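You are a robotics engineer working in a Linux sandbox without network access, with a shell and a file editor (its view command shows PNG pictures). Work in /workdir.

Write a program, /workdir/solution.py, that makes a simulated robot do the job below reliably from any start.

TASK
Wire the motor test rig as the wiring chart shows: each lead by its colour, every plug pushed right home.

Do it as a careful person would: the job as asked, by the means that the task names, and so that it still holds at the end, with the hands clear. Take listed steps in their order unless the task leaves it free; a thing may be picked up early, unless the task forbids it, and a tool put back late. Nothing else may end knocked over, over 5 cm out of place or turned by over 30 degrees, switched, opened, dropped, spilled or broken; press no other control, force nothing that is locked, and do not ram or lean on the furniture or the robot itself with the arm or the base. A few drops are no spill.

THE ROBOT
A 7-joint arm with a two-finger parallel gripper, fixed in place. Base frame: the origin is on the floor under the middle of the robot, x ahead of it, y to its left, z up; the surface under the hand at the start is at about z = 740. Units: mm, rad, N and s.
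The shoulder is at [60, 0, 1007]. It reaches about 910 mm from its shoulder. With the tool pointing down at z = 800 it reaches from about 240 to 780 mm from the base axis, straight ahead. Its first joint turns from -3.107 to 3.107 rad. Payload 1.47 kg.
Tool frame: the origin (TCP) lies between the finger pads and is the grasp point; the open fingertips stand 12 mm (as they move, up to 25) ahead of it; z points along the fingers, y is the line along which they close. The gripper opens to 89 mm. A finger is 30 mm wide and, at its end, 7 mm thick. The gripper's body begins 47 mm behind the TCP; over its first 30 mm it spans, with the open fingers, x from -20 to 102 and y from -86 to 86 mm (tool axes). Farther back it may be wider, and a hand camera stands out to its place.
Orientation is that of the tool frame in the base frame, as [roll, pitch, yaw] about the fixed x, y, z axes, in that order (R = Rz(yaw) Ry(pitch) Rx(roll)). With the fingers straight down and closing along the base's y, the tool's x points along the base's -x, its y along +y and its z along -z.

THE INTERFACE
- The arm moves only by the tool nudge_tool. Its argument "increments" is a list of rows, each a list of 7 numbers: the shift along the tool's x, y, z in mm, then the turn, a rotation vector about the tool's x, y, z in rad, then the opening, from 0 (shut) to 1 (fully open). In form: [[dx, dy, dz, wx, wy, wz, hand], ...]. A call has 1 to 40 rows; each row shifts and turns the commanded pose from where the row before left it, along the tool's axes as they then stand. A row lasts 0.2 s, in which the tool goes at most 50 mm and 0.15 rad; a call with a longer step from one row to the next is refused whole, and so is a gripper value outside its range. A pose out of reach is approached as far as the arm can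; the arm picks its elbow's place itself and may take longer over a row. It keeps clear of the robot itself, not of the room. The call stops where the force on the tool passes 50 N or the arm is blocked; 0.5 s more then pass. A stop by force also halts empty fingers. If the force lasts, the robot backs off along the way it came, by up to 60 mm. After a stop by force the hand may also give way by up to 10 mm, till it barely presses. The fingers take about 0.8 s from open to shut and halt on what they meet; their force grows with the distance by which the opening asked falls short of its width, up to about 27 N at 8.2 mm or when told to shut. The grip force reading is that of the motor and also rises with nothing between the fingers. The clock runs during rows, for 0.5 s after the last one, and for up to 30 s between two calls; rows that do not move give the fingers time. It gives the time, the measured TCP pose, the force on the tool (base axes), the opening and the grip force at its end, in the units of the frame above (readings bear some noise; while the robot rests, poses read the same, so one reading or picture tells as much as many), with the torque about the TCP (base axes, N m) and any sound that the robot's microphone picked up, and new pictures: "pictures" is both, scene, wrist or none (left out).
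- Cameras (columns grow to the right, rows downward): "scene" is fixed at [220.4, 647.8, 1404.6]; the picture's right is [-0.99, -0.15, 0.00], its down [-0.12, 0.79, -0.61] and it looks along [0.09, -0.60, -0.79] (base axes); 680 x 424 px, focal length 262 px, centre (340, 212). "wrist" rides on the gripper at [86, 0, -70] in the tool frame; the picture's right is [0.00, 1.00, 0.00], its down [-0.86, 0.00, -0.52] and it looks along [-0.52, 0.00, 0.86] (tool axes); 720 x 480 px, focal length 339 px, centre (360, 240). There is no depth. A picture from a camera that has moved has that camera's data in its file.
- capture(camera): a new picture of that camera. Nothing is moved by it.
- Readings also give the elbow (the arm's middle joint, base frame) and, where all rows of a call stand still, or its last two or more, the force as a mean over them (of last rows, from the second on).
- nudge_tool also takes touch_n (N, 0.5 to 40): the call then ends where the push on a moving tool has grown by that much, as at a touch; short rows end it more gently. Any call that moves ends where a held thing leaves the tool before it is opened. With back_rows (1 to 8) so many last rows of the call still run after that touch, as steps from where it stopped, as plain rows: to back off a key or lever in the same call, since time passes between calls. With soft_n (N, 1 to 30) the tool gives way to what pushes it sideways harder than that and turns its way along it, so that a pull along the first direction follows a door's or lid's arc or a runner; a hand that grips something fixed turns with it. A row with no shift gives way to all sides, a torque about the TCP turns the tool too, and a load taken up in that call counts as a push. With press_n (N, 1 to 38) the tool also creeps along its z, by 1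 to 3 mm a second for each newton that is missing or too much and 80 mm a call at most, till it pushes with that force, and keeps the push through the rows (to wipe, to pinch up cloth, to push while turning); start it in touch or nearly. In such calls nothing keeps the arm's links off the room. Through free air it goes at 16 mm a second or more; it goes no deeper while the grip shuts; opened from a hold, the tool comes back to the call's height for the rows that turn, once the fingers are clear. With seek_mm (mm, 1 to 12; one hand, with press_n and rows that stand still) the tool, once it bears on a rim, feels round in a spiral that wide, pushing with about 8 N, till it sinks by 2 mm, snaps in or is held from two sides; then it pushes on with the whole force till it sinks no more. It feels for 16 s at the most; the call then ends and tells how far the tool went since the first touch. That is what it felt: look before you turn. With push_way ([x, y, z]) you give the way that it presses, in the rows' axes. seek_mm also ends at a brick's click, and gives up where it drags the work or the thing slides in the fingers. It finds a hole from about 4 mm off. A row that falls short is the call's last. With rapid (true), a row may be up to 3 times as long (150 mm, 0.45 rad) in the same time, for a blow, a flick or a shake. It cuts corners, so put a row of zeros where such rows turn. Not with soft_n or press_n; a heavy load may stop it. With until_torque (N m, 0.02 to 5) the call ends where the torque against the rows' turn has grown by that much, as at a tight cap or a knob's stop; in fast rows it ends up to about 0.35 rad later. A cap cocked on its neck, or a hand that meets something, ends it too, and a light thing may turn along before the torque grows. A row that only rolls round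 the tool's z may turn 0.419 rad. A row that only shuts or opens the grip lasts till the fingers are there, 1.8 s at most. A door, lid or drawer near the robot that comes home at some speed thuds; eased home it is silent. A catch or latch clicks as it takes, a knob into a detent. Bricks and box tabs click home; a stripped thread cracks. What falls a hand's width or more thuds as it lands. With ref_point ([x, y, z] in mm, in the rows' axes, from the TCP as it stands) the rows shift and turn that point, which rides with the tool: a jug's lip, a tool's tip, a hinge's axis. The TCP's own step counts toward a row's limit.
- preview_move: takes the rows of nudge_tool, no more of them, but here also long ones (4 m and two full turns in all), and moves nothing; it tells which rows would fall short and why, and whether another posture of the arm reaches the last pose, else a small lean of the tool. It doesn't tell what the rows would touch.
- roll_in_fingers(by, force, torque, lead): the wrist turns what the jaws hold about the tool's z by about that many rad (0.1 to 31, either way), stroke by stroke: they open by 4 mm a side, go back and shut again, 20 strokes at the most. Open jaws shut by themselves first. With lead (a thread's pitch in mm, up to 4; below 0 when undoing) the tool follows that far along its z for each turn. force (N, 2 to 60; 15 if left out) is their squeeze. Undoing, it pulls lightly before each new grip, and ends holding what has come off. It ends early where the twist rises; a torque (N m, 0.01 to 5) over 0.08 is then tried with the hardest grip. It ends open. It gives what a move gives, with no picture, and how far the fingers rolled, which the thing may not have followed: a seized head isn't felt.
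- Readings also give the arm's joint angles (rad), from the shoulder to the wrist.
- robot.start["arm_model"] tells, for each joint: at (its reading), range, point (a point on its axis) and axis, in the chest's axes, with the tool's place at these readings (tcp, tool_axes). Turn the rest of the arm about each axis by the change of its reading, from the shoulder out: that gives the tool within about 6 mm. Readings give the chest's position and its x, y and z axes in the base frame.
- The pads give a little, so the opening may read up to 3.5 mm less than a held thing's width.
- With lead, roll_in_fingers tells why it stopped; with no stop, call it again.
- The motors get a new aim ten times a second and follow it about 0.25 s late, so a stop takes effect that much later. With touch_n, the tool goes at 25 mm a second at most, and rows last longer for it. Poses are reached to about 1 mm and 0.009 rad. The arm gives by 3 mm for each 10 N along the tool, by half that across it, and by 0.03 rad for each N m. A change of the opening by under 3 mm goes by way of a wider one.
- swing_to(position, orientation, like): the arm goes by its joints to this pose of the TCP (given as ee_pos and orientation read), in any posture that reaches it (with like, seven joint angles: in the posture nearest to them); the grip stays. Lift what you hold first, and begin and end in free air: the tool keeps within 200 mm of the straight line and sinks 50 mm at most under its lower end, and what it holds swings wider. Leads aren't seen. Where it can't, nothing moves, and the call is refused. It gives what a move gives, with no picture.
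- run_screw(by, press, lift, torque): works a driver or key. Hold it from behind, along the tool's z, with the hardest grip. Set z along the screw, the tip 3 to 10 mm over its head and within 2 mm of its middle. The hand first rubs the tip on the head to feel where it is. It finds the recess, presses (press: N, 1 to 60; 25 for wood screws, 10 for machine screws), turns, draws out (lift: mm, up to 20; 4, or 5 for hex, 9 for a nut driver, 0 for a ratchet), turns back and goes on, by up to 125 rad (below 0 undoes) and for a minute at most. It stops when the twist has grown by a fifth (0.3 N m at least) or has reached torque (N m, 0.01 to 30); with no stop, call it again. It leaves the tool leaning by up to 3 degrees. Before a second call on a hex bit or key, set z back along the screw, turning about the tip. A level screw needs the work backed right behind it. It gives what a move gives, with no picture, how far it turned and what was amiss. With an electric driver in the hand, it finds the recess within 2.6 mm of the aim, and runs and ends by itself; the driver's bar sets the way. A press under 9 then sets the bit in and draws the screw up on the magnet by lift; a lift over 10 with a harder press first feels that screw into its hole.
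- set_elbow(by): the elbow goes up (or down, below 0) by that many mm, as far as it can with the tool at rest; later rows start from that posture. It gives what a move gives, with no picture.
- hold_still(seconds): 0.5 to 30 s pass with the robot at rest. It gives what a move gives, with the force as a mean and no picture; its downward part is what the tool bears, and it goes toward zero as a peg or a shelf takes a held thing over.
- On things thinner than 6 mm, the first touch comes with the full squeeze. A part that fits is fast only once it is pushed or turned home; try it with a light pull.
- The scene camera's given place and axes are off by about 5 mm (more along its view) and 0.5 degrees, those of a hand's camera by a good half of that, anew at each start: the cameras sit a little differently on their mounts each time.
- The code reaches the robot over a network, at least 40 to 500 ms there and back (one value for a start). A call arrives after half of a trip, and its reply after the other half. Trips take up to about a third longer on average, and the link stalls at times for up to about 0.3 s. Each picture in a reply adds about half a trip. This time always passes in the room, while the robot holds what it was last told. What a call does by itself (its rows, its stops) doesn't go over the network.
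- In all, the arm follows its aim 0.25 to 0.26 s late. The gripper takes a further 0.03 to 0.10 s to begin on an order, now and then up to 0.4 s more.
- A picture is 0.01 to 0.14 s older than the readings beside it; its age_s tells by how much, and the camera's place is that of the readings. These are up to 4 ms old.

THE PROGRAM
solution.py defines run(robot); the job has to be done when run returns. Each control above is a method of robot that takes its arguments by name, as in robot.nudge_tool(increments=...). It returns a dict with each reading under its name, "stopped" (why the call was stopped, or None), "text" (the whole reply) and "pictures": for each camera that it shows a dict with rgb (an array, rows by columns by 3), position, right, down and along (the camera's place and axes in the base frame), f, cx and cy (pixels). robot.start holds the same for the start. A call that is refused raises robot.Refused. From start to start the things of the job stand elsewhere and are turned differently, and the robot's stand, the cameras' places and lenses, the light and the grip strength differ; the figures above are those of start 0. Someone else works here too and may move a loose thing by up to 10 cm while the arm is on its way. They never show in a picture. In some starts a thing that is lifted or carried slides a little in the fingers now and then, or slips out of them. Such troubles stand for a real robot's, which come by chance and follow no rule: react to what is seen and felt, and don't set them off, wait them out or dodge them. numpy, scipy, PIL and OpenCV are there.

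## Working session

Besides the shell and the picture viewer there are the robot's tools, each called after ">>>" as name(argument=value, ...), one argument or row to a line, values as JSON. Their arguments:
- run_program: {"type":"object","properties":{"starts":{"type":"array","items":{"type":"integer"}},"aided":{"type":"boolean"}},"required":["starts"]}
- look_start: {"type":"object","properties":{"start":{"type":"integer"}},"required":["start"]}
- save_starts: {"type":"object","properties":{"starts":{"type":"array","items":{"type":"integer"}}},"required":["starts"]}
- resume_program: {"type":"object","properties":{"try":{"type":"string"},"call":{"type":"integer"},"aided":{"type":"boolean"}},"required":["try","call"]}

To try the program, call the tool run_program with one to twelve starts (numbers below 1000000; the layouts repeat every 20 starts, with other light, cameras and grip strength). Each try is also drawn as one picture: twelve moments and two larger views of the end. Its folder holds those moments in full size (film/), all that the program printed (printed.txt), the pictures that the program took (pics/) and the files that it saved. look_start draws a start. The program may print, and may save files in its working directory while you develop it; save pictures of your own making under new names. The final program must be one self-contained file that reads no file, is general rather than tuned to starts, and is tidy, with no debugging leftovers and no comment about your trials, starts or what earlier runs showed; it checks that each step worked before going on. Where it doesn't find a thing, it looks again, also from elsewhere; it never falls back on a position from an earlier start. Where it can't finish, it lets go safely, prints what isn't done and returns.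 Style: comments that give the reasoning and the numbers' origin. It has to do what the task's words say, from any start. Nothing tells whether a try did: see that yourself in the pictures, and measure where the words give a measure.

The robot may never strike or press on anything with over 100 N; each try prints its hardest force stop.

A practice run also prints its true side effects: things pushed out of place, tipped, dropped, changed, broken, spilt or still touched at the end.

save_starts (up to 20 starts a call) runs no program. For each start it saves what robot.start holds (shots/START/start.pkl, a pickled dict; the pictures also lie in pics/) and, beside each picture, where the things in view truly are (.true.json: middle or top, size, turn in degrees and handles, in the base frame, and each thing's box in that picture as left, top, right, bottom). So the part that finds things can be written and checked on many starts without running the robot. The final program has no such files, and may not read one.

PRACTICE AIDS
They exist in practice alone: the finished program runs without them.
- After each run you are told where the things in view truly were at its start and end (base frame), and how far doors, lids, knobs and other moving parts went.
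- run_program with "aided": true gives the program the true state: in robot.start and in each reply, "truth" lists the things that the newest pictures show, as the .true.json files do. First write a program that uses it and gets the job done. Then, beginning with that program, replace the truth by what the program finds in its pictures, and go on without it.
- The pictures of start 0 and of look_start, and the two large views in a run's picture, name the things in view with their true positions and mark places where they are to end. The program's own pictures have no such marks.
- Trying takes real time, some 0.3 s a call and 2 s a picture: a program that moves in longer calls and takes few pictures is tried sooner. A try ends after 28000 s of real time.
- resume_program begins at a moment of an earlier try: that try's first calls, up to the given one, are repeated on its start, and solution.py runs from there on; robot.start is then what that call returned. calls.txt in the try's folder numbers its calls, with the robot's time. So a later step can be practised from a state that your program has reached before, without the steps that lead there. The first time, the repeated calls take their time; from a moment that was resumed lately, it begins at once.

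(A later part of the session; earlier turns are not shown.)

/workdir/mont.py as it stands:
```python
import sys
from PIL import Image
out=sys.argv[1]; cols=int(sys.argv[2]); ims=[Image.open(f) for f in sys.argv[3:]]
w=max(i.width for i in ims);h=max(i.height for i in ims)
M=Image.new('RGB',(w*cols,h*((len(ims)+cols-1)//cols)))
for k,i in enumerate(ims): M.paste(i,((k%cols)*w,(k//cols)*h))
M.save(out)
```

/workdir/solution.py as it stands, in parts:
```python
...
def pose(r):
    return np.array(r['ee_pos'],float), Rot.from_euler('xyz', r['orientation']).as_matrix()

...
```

```bash
cd /workdir; df -h . | tail -1; mkdir -p src; cat > src/a_base.py <<'E'
"""Wire the motor test rig as its chart shows.

The board is found in the scene picture, the sockets and the chart with the hand
camera. Then each plug is looked for, picked up, checked in the fingers, pushed
home and checked again.

Rig frame: origin in the middle of the socket row, u to the right along the row,
v into the modules' fronts, w up. Plug frame: origin in the middle of the plug's
body, y along the pin, z up when it lies flat. Units: mm, rad, N.
"""
import cv2
import numpy as np
from scipy.ndimage import gaussian_filter1d, map_coordinates
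from scipy.optimize import least_squares
from scipy.spatial.transform import Rotation

# The robot, from its description.
SHOULDER = np.array([60.0, 0.0, 1007.0])
FULL_OPENING = 89.0
TABLE_Z = 740.0
FINGER_HALF_WIDTH = 15.0
FINGER_TIP = 25.3            # ahead of the TCP when nearly shut (25 by the description)

# The rig's make, measured in hand-camera pictures.
BOARD_SIZE = (720.0, 320.0)
BOARD_THICKNESS = 12.0
BOARD_V = -75.0              # the board's middle, before the modules' fronts
BOARD_W = -42.3              # the board's top, under the sockets
SOCKET_U = np.array([78.0 * m + s for m in range(-2, 3) for s in (-19.0, 19.0)])
SOCKET_RADIUS = 7.0          # of the dark disc round each hole
CHART_V, CHART_W = 148.0, 127.0   # about where the chart's row of dots stands
CHART_LEAN = 0.25
CHART_PITCH = 40.0           # from dot to dot

# A plug's make, measured likewise.
BODY = np.array([6.0, 15.0, 6.0])   # half sizes
BODY_ROUNDING = 1.5
PIN_TIP = 27.0               # from the body's middle
BOOT_END = -25.0

COLOURS = ('red', 'yellow', 'green', 'blue', 'black')
UP = np.array([0.0, 0.0, 1.0])


class Trouble(Exception):
    """A step did not work; the message says what was seen."""


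def turn(x=0.0, y=0.0, z=0.0):
    return Rotation.from_rotvec([x, y, z]).as_matrix()


def wrap(angle):
    return (angle + np.pi) % (2 * np.pi) - np.pi


class Frame:
    """A pose in the base frame. Calling it takes its own points to the base frame."""

    def __init__(self, origin, axes):
        self.origin = np.array(origin, float)
        self.axes = np.array(axes, float)

    def __call__(self, points):
        return self.origin + np.asarray(points, float) @ self.axes.T

    def __matmul__(self, inner):
        return Frame(self(inner.origin), self.axes @ inner.axes)

    def local(self, points):
        return (np.asarray(points, float) - self.origin) @ self.axes

    def inverse(self):
        return Frame(-self.origin @ self.axes, self.axes.T)

    def moved(self, step):
        """Shifted by step[:3] and turned by step[3:], both in its own axes."""
        return Frame(self(step[:3]), self.axes @ turn(*step[3:]))

    def shifted(self, by):
        return Frame(self.origin + by, self.axes)

    @property
    def heading(self):
        """The turn about the vertical that takes the base's y to this frame's y."""
        return np.arctan2(-self.axes[0, 1], self.axes[1, 1])


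def level(origin, heading):
    return Frame(origin, turn(z=heading))


def hand_pose(frame, point, tilt=0.0, yaw=0.0):
    """The tool at a point of the frame, fingers down and leaning by tilt toward the
    frame's y, the camera on the near side."""
    down = np.array([[0.0, -1.0, 0.0], [-1.0, 0.0, 0.0], [0.0, 0.0, -1.0]])
    return frame @ Frame(point, turn(z=yaw) @ turn(x=tilt) @ down)


# ---------------------------------------------------------------- pictures

class View:
    """A picture and the camera's pose, corrected by the error of its mount."""

    def __init__(self, picture, mount=np.zeros(6)):
        self.rgb = picture['rgb'].astype(np.float32)
        self.grey = self.rgb.mean(axis=2)
        self.focal = picture['f']
        self.centre = np.array([picture['cx'], picture['cy']]) - 0.5
        self.given = Frame(picture['position'], np.column_stack(
            [picture['right'], picture['down'], picture['along']]))
        self.camera = self.given.moved(mount)

    def project(self, points, camera=None):
        local = (camera or self.camera).local(points)
        return local[..., :2] / np.maximum(local[..., 2:], 1e-3) * self.focal + self.centre

    def scale(self, point):
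        """Pixels per mm at that point."""
        return self.focal / self.camera.local(point)[..., 2]

    def shows(self, points, margin=3):
        pixels = self.project(points)
        size = np.array(self.grey.shape[::-1])
        return np.all((pixels >= margin) & (pixels < size - 1 - margin), axis=-1)

    def sample(self, image, grid):
        """The image's values at a grid of base points; zero outside the picture."""
        pixels = np.clip(self.project(grid), -9, 9999).astype(np.float32)
        return cv2.remap(image, pixels[..., 0], pixels[..., 1], cv2.INTER_LINEAR)


def plane_grid(frame, xs, ys, second_axis):
    """Base points of a grid along the frame's x and one other of its axes."""
    return (frame.origin + xs[None, :, None] * frame.axes[:, 0]
            + ys[:, None, None] * frame.axes[:, second_axis])


def pick(image, pixels):
    return map_coordinates(image, [pixels[..., 1], pixels[..., 0]], order=1, mode='nearest')


def find_board(view):
    """Rough rig frame from the pale board on the darker table, or None."""
    red, green, blue = np.moveaxis(view.rgb, 2, 0)
    # The board has about twice the green-minus-blue of the table; the cap keeps
    # yellow things from counting for more than the board does.
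    wood = np.clip(green - blue, 0, 70) * (red > green)
    layers = np.dstack([wood, np.ones_like(wood)])
    cell = 8.0
    across, ahead = np.arange(-1100, 1100, cell), np.arange(-50, 1150, cell)

    def box(image, grow):
        size = tuple(int((s + 2 * grow) / cell) | 1 for s in BOARD_SIZE)
        return cv2.boxFilter(image, -1, size, normalize=False, borderType=cv2.BORDER_CONSTANT)

    def mean(sums):
        return sums[..., 0] / np.maximum(sums[..., 1], 1)

    best, found = 6.0, None      # a board in plain view scores over 11
    for heading in np.radians(np.arange(-180, 180, 2.0)):
        frame = level([0, 0, TABLE_Z + BOARD_THICKNESS], heading)
        grid = plane_grid(frame, across, ahead, 1)
        top = view.sample(layers, grid)
        whole = box(top, 0)
        rim, round_it = whole - box(top, -32), box(top, 32) - whole
        seen = np.maximum(whole[..., 1], 0) * cell ** 2 / np.prod(BOARD_SIZE)
        score = (np.minimum(mean(whole), mean(rim)) - mean(round_it)) * np.sqrt(seen)
        # The rig stands within reach and faces the robot.
        score[(np.hypot(grid[..., 0], grid[..., 1]) > 950) | (ahead[:, None] < 200)] = 0
        at = np.unravel_index(score.argmax(), score.shape)
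        if score[at] > best:
            best, found = score[at], level(level(grid[at], heading)([0, -BOARD_V, -BOARD_W]), heading)
    return found


def socket_template(step):
    """A socket: black hole, bright rim, dark disc, on a pale front."""
    span = np.arange(-9.5, 9.5 + step / 2, step)
    radius = np.hypot(*np.meshgrid(span, span))
    look = np.select([radius < 2.2, radius < 3.0, radius < SOCKET_RADIUS], [-0.3, 0.4, 0.0], 1.0)
    return cv2.GaussianBlur(look.astype(np.float32), (0, 0), 0.6 / step)


def match_map(image, template):
    """Normalised match of the template centred on each pixel."""
    rows, cols = template.shape
    padded = cv2.copyMakeBorder(image, rows // 2, (rows - 1) // 2, cols // 2, (cols - 1) // 2,
                                cv2.BORDER_REPLICATE)
    return cv2.matchTemplate(padded, template, cv2.TM_CCOEFF_NORMED)


def align_front(view, rig, marks):
    """Search round a rough rig frame for the one at which the marks match best.

    A mark is (template at 1 mm a pixel, u, w). Returns the frame and the mean match.
    """
    us, ws = np.arange(-260.0, 261.0), np.arange(-45.0, 61.0)
    shifts = np.arange(-45.0, 46.0)
    best = (-1.0, rig)
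    for dv in np.arange(-42.0, 43.0, 3.0):
        for dyaw in np.radians(np.arange(-8.0, 8.1, 1.0)):
            frame = rig.moved([0, dv, 0, 0, 0, dyaw])
            front = view.sample(view.grey, plane_grid(frame, us, ws, 2))
            total = np.zeros((7, len(shifts)))
            for template, u, w in marks:
                rows, cols = template.shape
                top = int(round(w - ws[0])) - rows // 2 - 3
                left = int(round(u - us[0] + shifts[0])) - cols // 2
                total += cv2.matchTemplate(front[top:top + rows + 6, left:left + cols + len(shifts) - 1],
                                           template, cv2.TM_CCOEFF_NORMED)
            row, col = np.unravel_index(total.argmax(), total.shape)
            score = total[row, col] / len(marks) - 0.005 * abs(row - 3)
            if score > best[0]:
                best = (score, frame.moved([shifts[col], 0, 0, 0, 0, 0]))
    return best[1], best[0]


def see_socket(view, rig, index, search=4.0):
    """The pixel at the middle of an empty socket's disc, or None if it isn't in plain view."""
    step = 0.25
    frame = rig.moved([SOCKET_U[index], 0, 0, 0, 0, 0])
    span = np.arange(-9.5 - search, 9.5 + search + step / 2, step)
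    if not view.shows(frame([[-9, 0, -9], [9, 0, -9], [-9, 0, 9], [9, 0, 9]])).all():
        return None
    front = view.sample(view.grey, plane_grid(frame, span, span, 2))
    match = cv2.matchTemplate(front, socket_template(step), cv2.TM_CCOEFF_NORMED)
    if match.max() < 0.75:
        return None
    centre = np.array(np.unravel_index(match.argmax(), match.shape)[::-1]) + 9.5 / step
    # Fit a circle to the disc's edge, found along 32 spokes.
    angles = np.arange(32) * np.pi / 16
    spokes = np.column_stack([np.cos(angles), np.sin(angles)])
    radii = np.arange(SOCKET_RADIUS - 2.2, SOCKET_RADIUS + 2.2, step / 2) / step
    for _ in range(2):
        rise = np.diff(pick(front, centre + spokes[:, None] * radii[:, None]), axis=1)
        weight = np.maximum(rise, 1e-3) ** 2
        edge = weight @ (radii[1:] - 0.25) / weight.sum(axis=1)
        terms = np.column_stack([spokes, np.ones(32)])
        circle = np.linalg.lstsq(terms, edge, rcond=None)[0]
        centre = centre + circle[:2]
    if np.std(edge - terms @ circle) * step > 0.3 or abs(circle[2] * step - SOCKET_RADIUS) > 0.6:
        return None
    u, w = span[0] + centre * step
    return view.project(frame([u, 0, w]))


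def see_sockets(view, rig, indices=range(10), search=4.0):
    seen = [(view, index, see_socket(view, rig, index, search)) for index in indices]
    return [sighting for sighting in seen if sighting[2] is not None]


def adjust(sightings, rig):
    """The rig frame and the camera mount's error that explain all socket sightings."""
    def frame_of(x):
        return rig.moved([x[0], x[1], x[2], 0, 0, x[3]])

    def misfit(x):
        frame = frame_of(x)
        errors = [view.project(frame([SOCKET_U[index], 0, 0]), view.given.moved(x[4:])) - pixel
                  for view, index, pixel in sightings]
        # The mount is off by about 3 mm and 0.005 rad; a sighting is good to 0.2 px.
        return np.concatenate(errors + [x[4:7] / 3.0 * 0.2, x[7:] / 0.005 * 0.2])

    fit = least_squares(misfit, np.zeros(10), loss='soft_l1', f_scale=0.3, x_scale='jac')
    return frame_of(fit.x), fit.x[4:], np.sqrt(np.mean(fit.fun[:-6] ** 2))


# ---------------------------------------------------------------- the arm

class Arm:
    """Moves given as poses in the base frame, always counted from the measured pose."""

    def __init__(self, robot):
        self.robot = robot
        self.opening = FULL_OPENING
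        self.note(robot.start)

    def note(self, reply):
        self.reply = reply
        self.tool = Frame(reply['ee_pos'], Rotation.from_euler('xyz', reply['orientation']).as_matrix())
        self.width = reply['gripper_width']
        self.force = np.array(reply.get('mean force', reply['contact_force']), float)
        return reply

    def rows(self, start, goal, step):
        """Equal rows of at most step mm and 0.12 rad on the straight way between two poses."""
        spin = Rotation.from_matrix(start.axes.T @ goal.axes).as_rotvec()
        way = goal.origin - start.origin
        count = int(max(1, np.ceil(np.linalg.norm(way) / step), np.ceil(np.linalg.norm(spin) / 0.12)))
        return [[*map(float, (way / count) @ start.axes @ turn(*(spin * i / count))),
                 *map(float, spin / count), self.opening / FULL_OPENING] for i in range(count)]

    def rest(self, count):
        return [[0.0] * 6 + [self.opening / FULL_OPENING]] * count

    def send(self, rows, picture=False, **options):
        """Run the rows, 40 to a call, till they end or one is stopped."""
        for first in range(0, len(rows), 40):
            if picture and first + 40 >= len(rows):
                options['pictures'] = 'wrist'
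            self.note(self.robot.nudge_tool(increments=rows[first:first + 40], **options))
            if self.reply['stopped']:
                break
        return self.reply

    def error(self, goal):
        return (np.linalg.norm(goal.origin - self.tool.origin),
                Rotation.from_matrix(self.tool.axes.T @ goal.axes).magnitude())

    def go(self, *goals, step=30.0, picture=False):
        """Pass through the poses in free air and come to rest at the last."""
        rows = [row for start, goal in zip((self.tool,) + goals, goals)
                for row in self.rows(start, goal, step)]
        reply = self.send(rows + self.rest(2), picture)
        distance, angle = self.error(goals[-1])
        if reply['stopped'] or distance > 6 or angle > 0.04:
            raise Trouble(reply['stopped'] or 'the arm fell short of a pose')

    def grip(self, opening, picture=False):
        self.opening = opening
        self.send(self.rest(3), picture)

    def swing(self, goal, side):
        """Go to the pose with the elbow out to one side (+1 right, -1 left).

        With the camera toward the robot, joint 7 stands near its end at +-pi. An elbow
        to the right gives it room at -pi, one to the left at +pi.
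        """
        bearing = np.arctan2(*(goal.origin - SHOULDER)[1::-1])
        like = [bearing - 0.9 * side, 0.55, 1.1 * side, 2.0, -0.65 * side, 0.9, -2.6 * side]
        self.note(self.robot.swing_to(
            position=goal.origin.tolist(),
            orientation=Rotation.from_matrix(goal.axes).as_euler('xyz').tolist(),
            like=[float(angle) for angle in like]))

    @property
    def side(self):
        return 1 if self.reply['joint angles'][6] < 0 else -1
E
cat > src/dev.py <<'E'


# ---- development only
import pickle as _pickle, time as _time, traceback as _tb
_LOG = open('log.txt', 'w')
def log(*a):
    print(*[np.round(x, 2) if isinstance(x, (np.ndarray, float, np.floating)) else x for x in a], file=_LOG, flush=True)
np.set_printoptions(suppress=True, linewidth=200)
class _Rec:
    def __init__(s, robot):
        s.r = robot; s.start = robot.start; s.Refused = robot.Refused; s.calls = []; s.truth = robot.start.get('truth')
        s.keep('start', {}, robot.start)
    def keep(s, name, kw, r):
        d = {k: v for k, v in r.items() if k != 'pictures'}
        d['pictures'] = {c: {**p, 'rgb': cv2.imencode('.png', p['rgb'])[1]} for c, p in (r.get('pictures') or {}).items()}
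        s.calls.append((name, kw, d))
        if d['pictures'] and 'truth' in r: s.truth = r['truth']
    def __getattr__(s, name):
        def f(**kw):
            try: r = getattr(s.r, name)(**kw)
            except Exception as e:
                log('#', len(s.calls), name, 'EXC', e); raise
            s.keep(name, kw, r)
            if 'ee_pos' in r:
                log('#', len(s.calls) - 1, name[:5], 't', r['time'], len(kw.get('increments', [])), r['ee_pos'], 'F', r.get('mean force', r['contact_force']), 'w', r['gripper_width'], 'q', np.array(r['joint angles']), 'PIC' if r.get('pictures') else '', r.get('heard', ''), (r['stopped'] or '')[:70])
            else: log('#', len(s.calls) - 1, name, r['text'][:200])
            return r
        return f
_run = run
def run(robot):
    global REC
    REC = _Rec(robot); t = _time.time()
    try: _run(REC)
    except Exception: log(_tb.format_exc()); print('CRASH', _tb.format_exc()[-300:])
    _pickle.dump(REC.calls, open('calls.pkl', 'wb'))
    log('real', _time.time() - t, 'cpu', _time.process_time())
E
cat > src/t_survey.py <<'E'

def run(robot):
    arm=Arm(robot)
    rig=find_board(View(robot.start['pictures']['scene']))
    goal=hand_pose(rig,[0,-130,290])
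    bearing=np.arctan2(*(goal.origin-SHOULDER)[1::-1])
    side=1 if wrap(rig.heading+np.pi/2-bearing)<0 else -1
    arm.swing(goal,side)
    def look(p,t=0,y=0):
        arm.go(hand_pose(rig,p,t,y),picture=True);return View(arm.reply['pictures']['wrist'])
    v=look([0,-130,290]);r2=find_board(v);log('board',rig.local(r2.origin),r2.heading-rig.heading);rig=r2
    look([0,-100,320],.35)
    v=look([0,-110,130],.55)
    r2,sc=align_front(v,rig,[(socket_template(1.),u,0) for u in SOCKET_U]);log('front',rig.local(r2.origin),r2.heading-rig.heading,sc);rig=r2
    S=see_sockets(v,rig,search=5);log(len(S))
    for p,t,y in [([0,-75,70],.35,0),([0,-90,70],0,0),([-50*side,-80,90],.2,-.7*side),([40*side,-80,90],.3,.25*side)]:
        v=look(p,t,y);s=see_sockets(v,rig,search=6);log(len(s));S+=s
    rig,mount,rms=adjust(S,rig);log('rig',rig.origin,np.degrees(rig.heading),'mount',mount[:3],mount[3:]*1000,rms)
    look([0,-130,220],0)
    arm.grip(28)
    arm.swing(hand_pose(rig,[200,-130,200]),-side)
    look([200,-100,130],0)
    look([238,-80,40],0)
    arm.go(hand_pose(rig,[0,-130,200]))
    arm.swing(hand_pose(rig,[-200,-130,200]),1)
    look([-200,-100,130],0)
    look([-238,-80,40],0)
    arm.go(hand_pose(rig,[0,-130,200]))
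E
cat src/a_base.py src/t_survey.py src/dev.py > solution.py; python3 -c "import solution"; rm -f log.txt
```

```text
/dev/vda        252G  1.6G   80G   2% /
```

>>> run_program(
  starts=[2,10,53],
  aided=true,
)

```text
start 2: the program ran to its end; ended at 58 s after 18 calls; force stops 0; side effects: none; picture: runs/008_start2/film.png
truly, at the start (base frame, mm): red test lead middle [291.0, 496.0, 755.0]; red test plug middle [337.0, 587.0, 758.0], turned -45.0 degrees; red test plug middle [382.0, 542.0, 758.0], turned -45.0 degrees; yellow test lead middle [195.0, 591.0, 755.0]; yellow test plug middle [241.0, 682.0, 758.0], turned -45.0 degrees; yellow test plug middle [286.0, 637.0, 758.0], turned -45.0 degrees; green test lead middle [482.0, 305.0, 755.0]; green test plug middle [527.0, 396.0, 758.0], turned -45.0 degrees; green test plug middle [573.0, 351.0, 758.0], turned -45.0 degrees; blue test lead middle [578.0, 209.0, 755.0]; blue test plug middle [623.0, 301.0, 758.0], turned -45.0 degrees; blue test plug middle [668.0, 255.0, 758.0], turned -45.0 degrees; black test lead middle [386.0, 400.0, 755.0]; black test plug middle [432.0, 491.0, 758.0], turned -45.0 degrees; black test plug middle [477.0, 446.0, 758.0], turned -45.0 degrees; motor test rig middle [453.0, 467.0, 801.0], turned -45.0 degrees
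truly, at the end (base frame, mm): red test lead middle [291.0, 496.0, 755.0]; red test plug middle [337.0, 587.0, 758.0], turned -45.0 degrees; red test plug middle [382.0, 542.0, 758.0], turned -45.0 degrees; yellow test lead middle [195.0, 591.0, 755.0]; yellow test plug middle [241.0, 682.0, 758.0], turned -45.0 degrees; yellow test plug middle [286.0, 637.0, 758.0], turned -45.0 degrees; green test lead middle [482.0, 305.0, 755.0]; green test plug middle [527.0, 396.0, 758.0], turned -45.0 degrees; green test plug middle [573.0, 351.0, 758.0], turned -45.0 degrees; blue test lead middle [578.0, 209.0, 755.0]; blue test plug middle [623.0, 301.0, 758.0], turned -45.0 degrees; blue test plug middle [668.0, 255.0, 758.0], turned -45.0 degrees; black test lead middle [386.0, 400.0, 755.0]; black test plug middle [432.0, 491.0, 758.0], turned -45.0 degrees; black test plug middle [477.0, 446.0, 758.0], turned -45.0 degrees; motor test rig middle [453.0, 467.0, 801.0], turned -45.0 degrees
truly, parts that move: light switch rocker turns from -7 (shut) to 7 (open) degrees: 7 at the start, 7 to 7 on the way, 7 at the end

start 10: the program ran to its end; ended at 58 s after 18 calls; force stops 0; side effects: none; picture: runs/008_start10/film.png
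truly, at the start (base frame, mm): red test lead middle [352.0, 160.0, 755.0]; red test plug middle [449.0, 193.0, 758.0], turned -90.0 degrees; red test plug middle [449.0, 129.0, 758.0], turned -90.0 degrees; yellow test lead middle [352.0, 296.0, 755.0]; yellow test plug middle [448.0, 328.0, 758.0], turned -90.0 degrees; yellow test plug middle [449.0, 264.0, 758.0], turned -90.0 degrees; green test lead middle [353.0, -109.0, 755.0]; green test plug middle [450.0, -77.0, 758.0], turned -90.0 degrees; green test plug middle [450.0, -141.0, 758.0], turned -90.0 degrees; blue test lead middle [354.0, -245.0, 755.0]; blue test plug middle [451.0, -212.0, 758.0], turned -90.0 degrees; blue test plug middle [451.0, -276.0, 758.0], turned -90.0 degrees; black test lead middle [353.0, 26.0, 755.0]; black test plug middle [450.0, 58.0, 758.0], turned -90.0 degrees; black test plug middle [450.0, -6.0, 758.0], turned -90.0 degrees
truly, at the end (base frame, mm): red test lead middle [352.0, 160.0, 755.0]; red test plug middle [449.0, 193.0, 758.0], turned -90.0 degrees; red test plug middle [449.0, 129.0, 758.0], turned -90.0 degrees; yellow test lead middle [352.0, 296.0, 755.0]; yellow test plug middle [448.0, 328.0, 758.0], turned -90.0 degrees; yellow test plug middle [449.0, 264.0, 758.0], turned -90.0 degrees; green test lead middle [353.0, -109.0, 755.0]; green test plug middle [450.0, -77.0, 758.0], turned -90.0 degrees; green test plug middle [450.0, -141.0, 758.0], turned -90.0 degrees; blue test lead middle [354.0, -245.0, 755.0]; blue test plug middle [451.0, -212.0, 758.0], turned -90.0 degrees; blue test plug middle [451.0, -276.0, 758.0], turned -90.0 degrees; black test lead middle [353.0, 26.0, 755.0]; black test plug middle [450.0, 58.0, 758.0], turned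 -90.0 degrees; black test plug middle [450.0, -6.0, 758.0], turned -90.0 degrees; motor test rig middle [447.0, 26.0, 801.0], turned -90.0 degrees

start 53: the program ran to its end; ended at 65 s after 18 calls; force stops 0; side effects: none; picture: runs/008_start53/film.png
truly, at the start (base frame, mm): red test lead middle [185.0, 390.0, 755.0]; red test plug middle [230.0, 481.0, 758.0], turned -45.0 degrees; red test plug middle [276.0, 436.0, 758.0], turned -45.0 degrees; yellow test lead middle [89.0, 485.0, 755.0]; yellow test plug middle [135.0, 576.0, 758.0], turned -45.0 degrees; yellow test plug middle [180.0, 531.0, 758.0], turned -45.0 degrees; green test lead middle [376.0, 199.0, 755.0]; green test plug middle [421.0, 290.0, 758.0], turned -45.0 degrees; green test plug middle [467.0, 245.0, 758.0], turned -45.0 degrees; blue test lead middle [472.0, 103.0, 755.0]; blue test plug middle [517.0, 194.0, 758.0], turned -45.0 degrees; blue test plug middle [562.0, 149.0, 758.0], turned -45.0 degrees; black test lead middle [280.0, 294.0, 755.0]; black test plug middle [326.0, 385.0, 758.0], turned -45.0 degrees; black test plug middle [371.0, 340.0, 758.0], turned -45.0 degrees; light switch rocker middle [378.0, 732.0, 1193.0], turned to 7.0 degrees (shut -7.0, open 7.0)
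truly, at the end (base frame, mm): red test lead middle [185.0, 390.0, 755.0]; red test plug middle [230.0, 481.0, 758.0], turned -45.0 degrees; red test plug middle [276.0, 436.0, 758.0], turned -45.0 degrees; yellow test lead middle [89.0, 485.0, 755.0]; yellow test plug middle [135.0, 576.0, 758.0], turned -45.0 degrees; yellow test plug middle [180.0, 531.0, 758.0], turned -45.0 degrees; green test lead middle [376.0, 199.0, 755.0]; green test plug middle [421.0, 290.0, 758.0], turned -45.0 degrees; green test plug middle [467.0, 245.0, 758.0], turned -45.0 degrees; blue test lead middle [472.0, 103.0, 755.0]; blue test plug middle [517.0, 194.0, 758.0], turned -45.0 degrees; blue test plug middle [562.0, 149.0, 758.0], turned -45.0 degrees; black test lead middle [280.0, 294.0, 755.0]; black test plug middle [326.0, 385.0, 758.0], turned -45.0 degrees; black test plug middle [371.0, 340.0, 758.0], turned -45.0 degrees; motor test rig middle [346.0, 361.0, 801.0], turned -45.0 degrees
truly, parts that move: light switch rocker turns from -7 (shut) to 7 (open) degrees: 7 at the start, 7 to 7 on the way, 7 at the end
```

```bash
cd /workdir; for s in 2 10 53; do echo == $s; cut -c1-200 runs/008_start$s/log.txt; done; F=($(ls runs/008_start2/pics/*wrist.png)); G=($(ls runs/008_start53/pics/*wrist.png)); python3 mont.py /tmp/a.png 2 ${F[1]} ${G[1]} ${F[2]} ${G[2]} ${F[3]} ${G[6]} ${F[9]} ${G[12]}
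```

```text
== 2
# 1 swing t 4.5 0 [411.8, 436.0, 1084.4] F [0.3, 0.7, 0.7] w 88.7 q [ 0.1   0.54  1.17  1.29 -0.49  1.62 -2.72]   
# 2 nudge t 5.8 3 [411.3, 436.2, 1084.1] F [-0.17, 0.3, 0.12] w 88.7 q [ 0.1   0.54  1.17  1.29 -0.49  1.62 -2.72] PIC  
board [-1.44 -0.58  0.  ] 0.03
# 3 nudge t 9.6 5 [434.3, 455.4, 1114.5] F [0.04, 0.32, 0.11] w 88.7 q [-0.23  0.34  1.34  1.59 -0.45  1.15 -2.79] PIC  
# 4 nudge t 12.2 9 [427.8, 448.3, 924.3] F [0.19, 0.09, -0.26] w 88.7 q [-0.17  0.31  1.05  2.17 -0.84  0.35 -2.42] PIC  
front [8.   2.86 0.  ] -0.02 0.92
10
# 5 nudge t 17.4 5 [457.9, 470.7, 864.1] F [0.22, 0.14, -0.45] w 88.7 q [ 0.06  0.61  0.9   1.89 -0.87  0.63 -2.48] PIC  
10
# 6 nudge t 19.3 5 [447.8, 459.5, 864.4] F [-0.19, -0.56, -0.27] w 88.7 q [ 0.18  0.76  0.93  1.57 -0.65  1.14 -2.67] PIC  
8
# 7 nudge t 22.1 9 [419.0, 503.0, 885.1] F [0.01, 0.12, 0.01] w 88.7 q [ 0.39  0.62  0.76  1.64 -0.7   1.01 -1.82] PIC  
9
# 8 nudge t 25.2 10 [483.2, 438.8, 883.6] F [-0.05, 0.0, 0.12] w 88.7 q [-0.11  0.65  1.03  1.86 -0.73  0.72 -2.93] PIC  
9
rig [505.58 519.44 795.01] -45.06 mount [-0.55 -1.34 -8.62] [ 0.51  2.79 -0.86] 0.15
# 9 nudge t 27.9 7 [415.1, 427.3, 1015.2] F [-0.38, -0.38, 0.36] w 88.7 q [ 0.01  0.49  1.12  1.54 -0.44  1.39 -2.76] PIC  
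# 10 nudge t 30.0 3 [415.1, 427.4, 1015.3] F [0.1, 0.12, -0.05] w 27.9 q [ 0.02  0.49  1.12  1.54 -0.44  1.39 -2.76]   
# 11 swing t 36.9 0 [555.0, 285.5, 995.4] F [-0.6, -0.6, -0.6] w 27.9 q [ 1.3   0.54 -1.03  1.51  0.46  1.36  2.59]   
# 12 nudge t 38.6 5 [576.0, 308.4, 925.1] F [-0.09, 0.13, -0.26] w 27.9 q [ 1.22  0.68 -0.94  1.5   0.56  1.25  2.56] PIC  
# 13 nudge t 40.7 6 [616.9, 293.8, 834.7] F [0.15, 0.17, -0.33] w 27.9 q [ 1.07  0.87 -0.85  1.44  0.69  1.14  2.47] PIC  
# 14 nudge t 44.0 12 [413.4, 428.6, 994.5] F [-0.2, -0.06, 0.02] w 27.9 q [ 1.72  0.48 -1.06  1.59  0.42  1.33  2.96]   
# 15 swing t 51.0 0 [272.4, 568.7, 994.8] F [-0.2, 0.6, 0.1] w 27.9 q [ 0.72  0.57  0.72  1.31 -0.37  1.39 -2.5 ]   
# 16 nudge t 52.7 5 [293.3, 591.4, 924.6] F [0.33, 0.13, -0.15] w 27.9 q [ 0.75  0.71  0.67  1.29 -0.44  1.28 -2.5 ] PIC  
# 17 nudge t 54.8 6 [280.2, 631.1, 834.9] F [0.11, 0.55, -0.05] w 27.9 q [ 0.87  0.92  0.61  1.18 -0.52  1.18 -2.45] PIC  
# 18 nudge t 58.0 12 [413.4, 427.5, 994.9] F [0.1, -0.34, 0.33] w 27.9 q [ 0.25  0.35  0.75  1.61 -0.25  1.28 -2.88]   
real 45.03 cpu 10.44
== 10
# 1 swing t 8.0 0 [391.0, 20.0, 1084.3] F [-0.1, 0.4, -0.8] w 88.7 q [-1.55  1.09  2.33  2.1  -0.74  1.87 -2.26]   
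# 2 nudge t 9.2 3 [391.0, 20.1, 1084.4] F [-0.08, 0.16, 0.22] w 88.7 q [-1.55  1.09  2.33  2.1  -0.74  1.87 -2.26] PIC  
board [-16.   0.   0.] 0.0
# 3 nudge t 12.7 5 [421.4, 36.6, 1114.9] F [0.16, 0.19, 0.49] w 88.7 q [-1.59  1.16  2.46  2.22 -0.95  1.7  -2.22] PIC  
# 4 nudge t 15.2 9 [411.2, 36.0, 922.6] F [0.23, 0.01, -0.13] w 88.7 q [-1.86  1.47  2.09  2.86 -1.52  1.34 -2.06] PIC  
front [ 7. -0.  0.] 0.0 0.9
10
# 5 nudge t 19.7 5 [443.4, 28.5, 864.3] F [0.42, -0.19, 0.05] w 88.7 q [-1.69  1.37  1.84  2.68 -1.55  1.32 -2.09] PIC  
10
# 6 nudge t 21.5 5 [433.0, 28.5, 865.2] F [-0.18, -0.13, 0.16] w 88.7 q [-1.5   1.28  1.82  2.43 -1.2   1.51 -2.18] PIC  
7
# 7 nudge t 23.8 8 [441.2, 79.9, 884.5] F [0.24, 0.55, -0.11] w 88.7 q [-1.37  1.06  1.87  2.45 -1.22  1.41 -1.31] PIC  
9
# 8 nudge t 26.6 10 [440.8, -12.7, 884.3] F [0.17, -0.34, 0.19] w 88.7 q [-1.81  1.45  1.89  2.62 -1.4   1.36 -2.54] PIC  
9
rig [521.77  26.29 794.97] -89.69 mount [-1.72 -0.62  1.21] [-0.51 -5.09 -2.05] 0.12
# 9 nudge t 29.1 7 [392.2, 26.2, 1015.2] F [-0.44, 0.1, 0.37] w 88.7 q [-1.6   1.14  2.23  2.28 -0.81  1.72 -2.26] PIC  
# 10 nudge t 31.0 3 [392.2, 26.1, 1015.3] F [-0.01, -0.14, -0.07] w 27.6 q [-1.6   1.14  2.23  2.28 -0.81  1.72 -2.26]   
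# 11 swing t 37.3 0 [393.0, -174.8, 995.2] F [0.1, -0.2, -0.6] w 27.6 q [-0.21 -0.35 -0.25  2.3  -0.09  1.18  2.73]   
# 12 nudge t 38.9 5 [421.8, -174.3, 925.3] F [0.41, -0.1, -0.17] w 27.6 q [-0.2  -0.18 -0.24  2.35 -0.05  0.96  2.73] PIC  
# 13 nudge t 40.7 6 [445.3, -211.1, 833.9] F [0.11, 0.03, 0.16] w 27.6 q [-0.22  0.11 -0.28  2.33  0.05  0.71  2.6 ] PIC  
# 14 nudge t 44.0 12 [389.3, 24.4, 994.7] F [-0.12, 0.17, 0.43] w 27.6 q [-0.29 -0.53  0.31  2.43  0.16  1.22  3.06]   
# 15 swing t 51.1 0 [391.1, 225.4, 994.9] F [-0.7, -0.3, -0.1] w 27.6 q [ 0.3  -0.26  0.27  2.22  0.08  1.17 -2.61]   
# 16 nudge t 52.7 5 [421.1, 227.2, 925.4] F [0.32, 0.11, -0.2] w 27.6 q [ 0.28 -0.1   0.27  2.27  0.03  0.96 -2.61] PIC  
# 17 nudge t 54.5 6 [438.4, 263.2, 834.7] F [0.1, 0.07, -0.37] w 27.6 q [ 0.32  0.18  0.3   2.25 -0.08  0.72 -2.48] PIC  
# 18 nudge t 57.6 12 [393.2, 24.8, 993.7] F [-0.08, -0.11, 0.08] w 27.6 q [ 0.11 -0.48 -0.03  2.42 -0.02  1.2  -3.06]   
real 46.27 cpu 9.81
== 53
# 1 swing t 5.7 0 [302.4, 318.9, 1084.6] F [0.1, -0.7, 0.6] w 88.8 q [-0.88  0.62  2.16  1.95 -0.5   1.57 -2.53]   
# 2 nudge t 7.4 3 [301.2, 319.7, 1084.3] F [0.3, 0.18, -0.37] w 88.8 q [-0.88  0.61  2.17  1.95 -0.5   1.57 -2.52] PIC  
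board [-4.13  7.51  0.  ] 0.03
# 3 nudge t 11.4 5 [329.7, 346.9, 1113.2] F [0.21, 0.09, 0.18] w 88.8 q [-0.98  0.74  2.3   2.08 -0.74  1.33 -2.47] PIC  
# 4 nudge t 14.5 9 [322.5, 338.0, 925.2] F [0.05, 0.33, -0.23] w 88.8 q [-1.16  0.72  2.05  2.64 -1.31  0.65 -2.09] PIC  
front [ 6.  -0.1  0. ] -0.02 0.92
10
# 5 nudge t 19.9 5 [349.3, 360.3, 863.4] F [0.05, 0.31, -0.39] w 88.8 q [-0.72  0.55  1.61  2.45 -1.12  0.62 -2.22] PIC  
10
# 6 nudge t 22.2 5 [337.8, 350.1, 864.9] F [0.05, -0.12, 0.17] w 88.8 q [-0.51  0.66  1.52  2.22 -0.78  1.04 -2.46] PIC  
7
# 7 nudge t 25.6 9 [310.0, 392.6, 884.6] F [-0.03, -0.13, -0.07] w 88.8 q [-0.39  0.34  1.5   2.26 -0.69  0.87 -1.67] PIC  
9
# 8 nudge t 29.1 10 [374.3, 328.7, 884.4] F [0.1, -0.16, -0.22] w 88.8 q [-0.87  0.76  1.7   2.42 -1.05  0.8  -2.66] PIC  
9
rig [399.07 413.91 794.81] -45.06 mount [ 3.   -2.63  0.64] [-2.36 -3.61  2.24] 0.12
# 9 nudge t 32.2 7 [305.6, 323.4, 1014.9] F [-0.39, -0.28, 0.38] w 88.8 q [-0.86  0.65  2.07  2.12 -0.58  1.4  -2.51] PIC  
# 10 nudge t 34.7 3 [305.6, 323.4, 1014.8] F [-0.29, -0.04, 0.11] w 27.5 q [-0.86  0.65  2.07  2.12 -0.58  1.4  -2.51]   
# 11 swing t 41.4 0 [448.4, 180.7, 994.9] F [-0.7, 0.0, -0.1] w 27.5 q [ 1.88  1.01 -1.96  2.05  0.9   1.62  2.07]   
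# 12 nudge t 43.5 5 [470.7, 201.3, 924.8] F [-0.04, 0.09, -0.23] w 27.5 q [ 1.82  1.05 -1.77  2.07  1.02  1.48  2.08] PIC  
# 13 nudge t 46.0 6 [509.9, 189.5, 834.3] F [0.3, 0.09, -0.81] w 27.5 q [ 1.64  1.11 -1.53  2.05  1.18  1.32  2.  ] PIC  
# 14 nudge t 50.1 12 [307.9, 320.8, 993.6] F [-0.3, 0.25, 0.33] w 27.5 q [ 2.54  0.87 -2.01  2.15  0.77  1.48  2.62]   
# 15 swing t 57.0 0 [165.7, 463.8, 994.7] F [-0.1, -0.9, 0.0] w 27.5 q [ 1.12  0.    0.23  1.96 -0.    1.18 -2.58]   
# 16 nudge t 59.0 5 [187.4, 483.6, 924.0] F [-0.18, 0.46, -0.03] w 27.5 q [ 1.09  0.15  0.23  2.   -0.04  1.   -2.58] PIC  
# 17 nudge t 61.6 6 [171.0, 526.1, 835.6] F [-0.25, 0.33, 0.19] w 27.5 q [ 1.14  0.39  0.24  1.94 -0.12  0.83 -2.48] PIC  
# 18 nudge t 65.2 12 [309.6, 322.0, 994.4] F [-0.09, -0.09, 0.37] w 27.5 q [ 0.82 -0.23  0.08  2.2   0.02  1.17 -3.03]   
real 48.11 cpu 9.72
```

View /tmp/a.png

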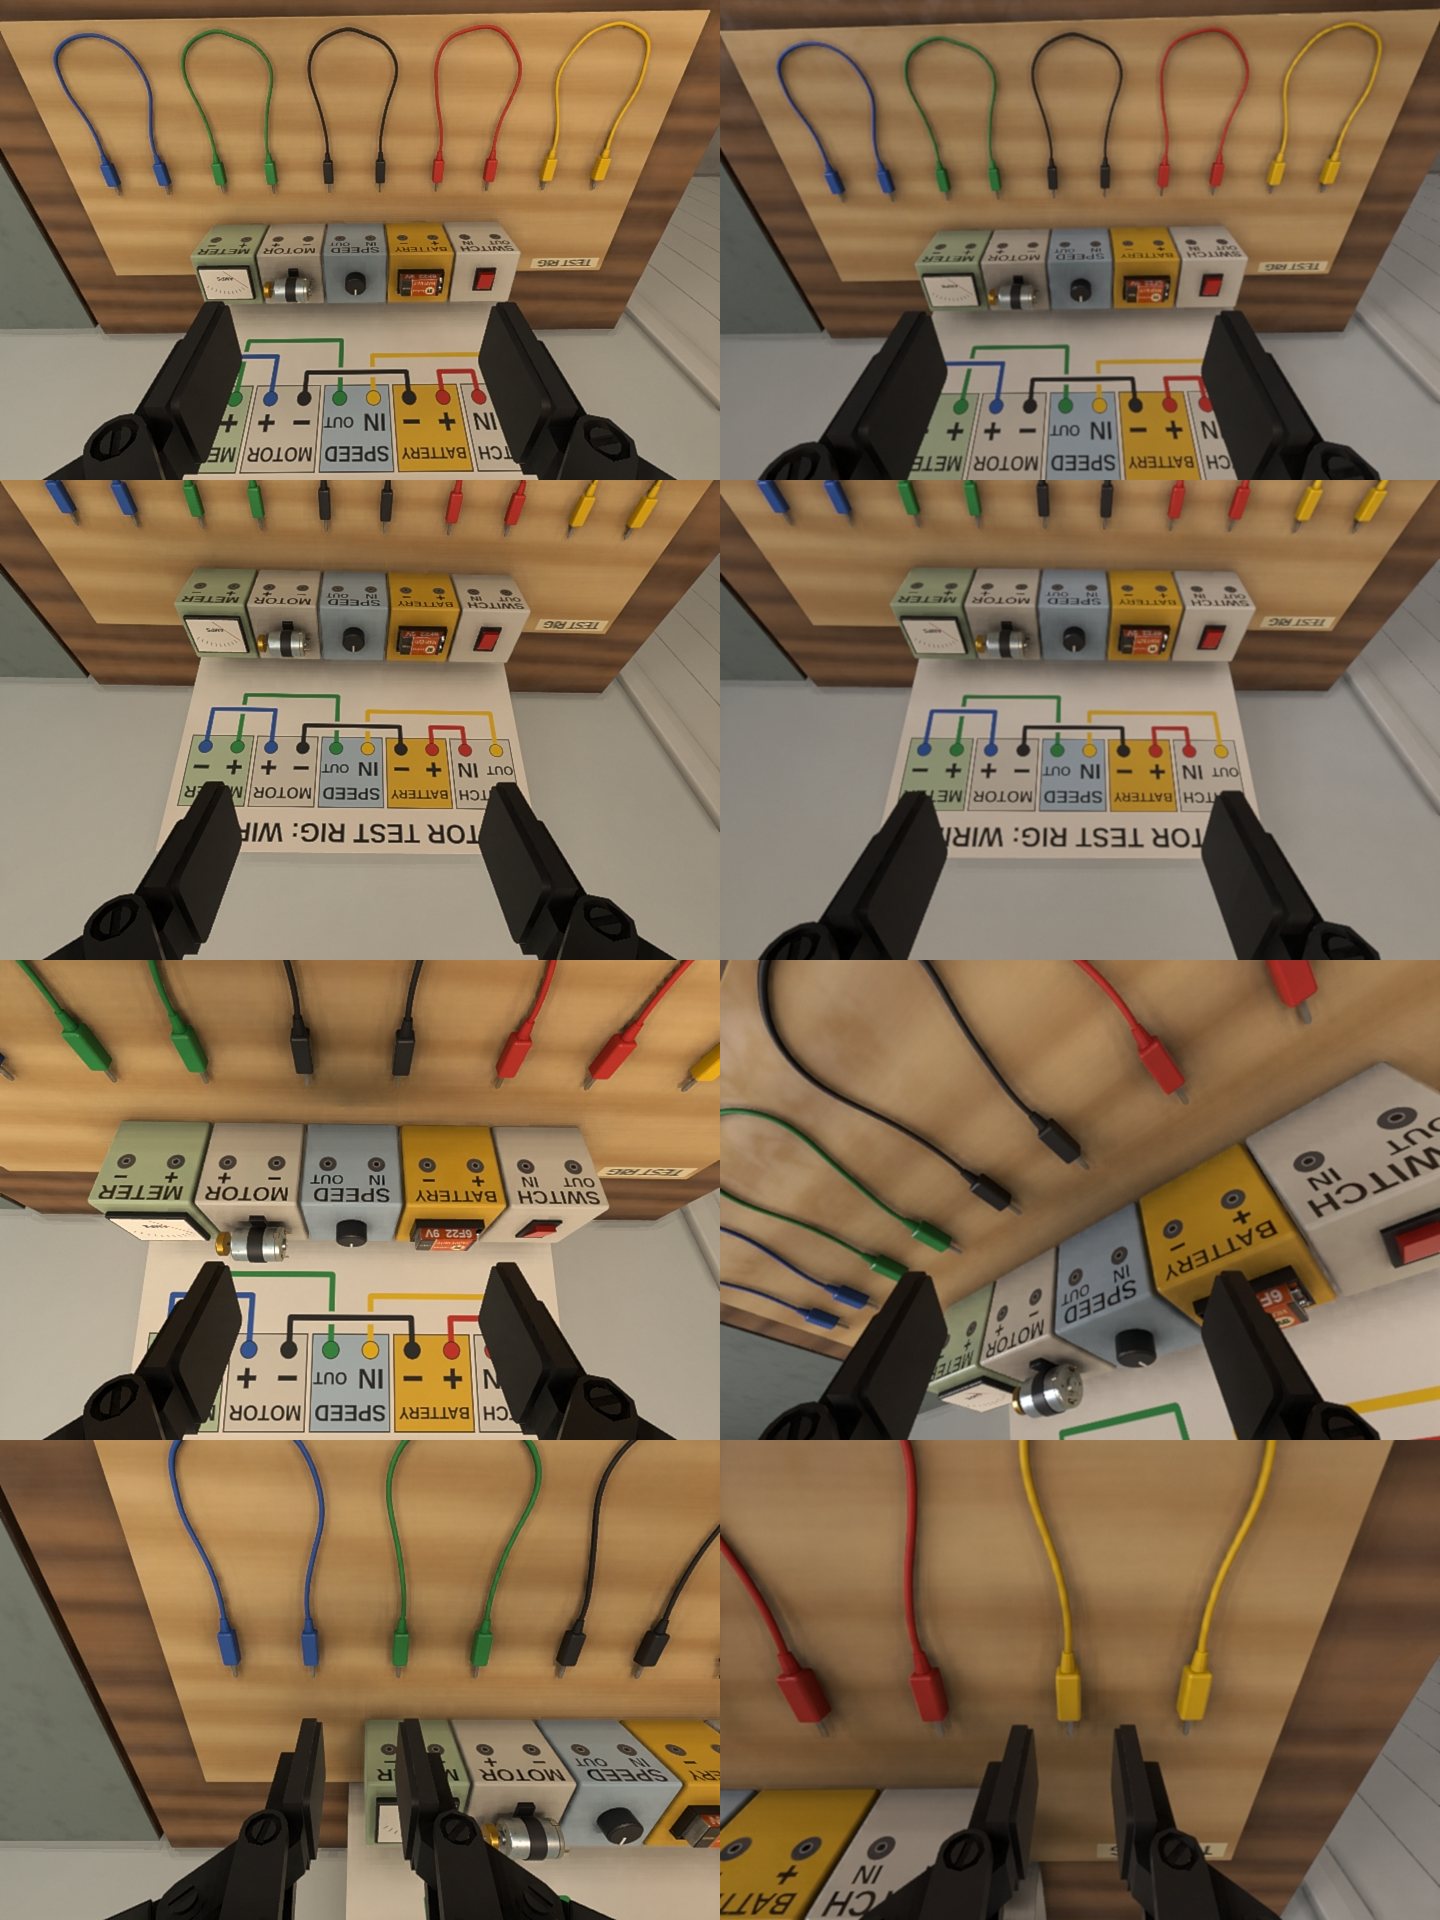

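```bash
cd /workdir; cat > an5.py <<'E'
import json,pickle,numpy as np,cv2,sys
sys.path.insert(0,'src');from a_base import *
from collections import defaultdict
D=defaultdict(list)
for s in range(60):
    d=pickle.load(open(f'shots/{s}/start.pkl','rb'));v=View(d['pictures']['wrist'])
    for x in json.load(open(f'shots/{s}/pics/000_wrist.true.json'))['things']:
        if 'plug' not in x['name']: continue
        c=np.array(x['centre'])+[0,0,3]
        if not v.shows(c,15): continue
        p=v.project(c).round().astype(int)
        if p[1]>280: continue
        pa=v.rgb[p[1]-7:p[1]+8,p[0]-7:p[0]+8].reshape(-1,3);bg=np.median(v.rgb[p[1]-15:p[1]+15,p[0]-15:p[0]+15].reshape(-1,3),0)
        k=np.argsort(-np.linalg.norm(pa-bg,axis=1))[10:40]
        D[x['name'].split()[0]].append(np.median(pa[k],0));D['board'].append(bg)
for k,x in D.items():
    x=np.array(x);l=np.log(x+8)
    print(k,len(x),np.median(x,0),'a',np.percentile(l[:,0]-l[:,1],[1,5,50,95,99]).round(2),'b',np.percentile(l[:,1]-l[:,2],[1,5,50,95,99]).round(2),'max',np.percentile(x.max(1),[1,50,99]))
E
python3 an5.py
```

```text
green 67 [ 47. 105.  51.] a [-0.95 -0.86 -0.7  -0.37 -0.29] b [0.54 0.59 0.68 0.84 0.9 ] max [ 46.99 105.   171.72]
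board 298 [146. 108.  67.] a [-0.07  0.09  0.26  0.52  0.68] b [0.12 0.25 0.42 0.69 1.06] max [ 89.655 146.    198.03 ]
blue 30 [42.  53.5 88. ] a [-0.47 -0.45 -0.25 -0.11 -0.09] b [-0.53 -0.53 -0.47 -0.36 -0.35] max [ 50.82   88.    192.695]
black 75 [42.5 36.  29. ] a [-0.14  0.04  0.15  0.27  0.3 ] b [-0.01  0.05  0.2   0.35  0.43] max [28.48 42.5  76.44]
red 69 [140.  46.  35.] a [0.37 0.71 1.06 1.2  1.23] b [0.11 0.13 0.24 0.42 0.52] max [ 89.08 140.   203.86]
yellow 57 [204.  155.   28.5] a [0.21 0.23 0.27 0.32 0.34] b [0.63 0.87 1.48 1.66 1.69] max [ 96.5 204.  237. ]
```

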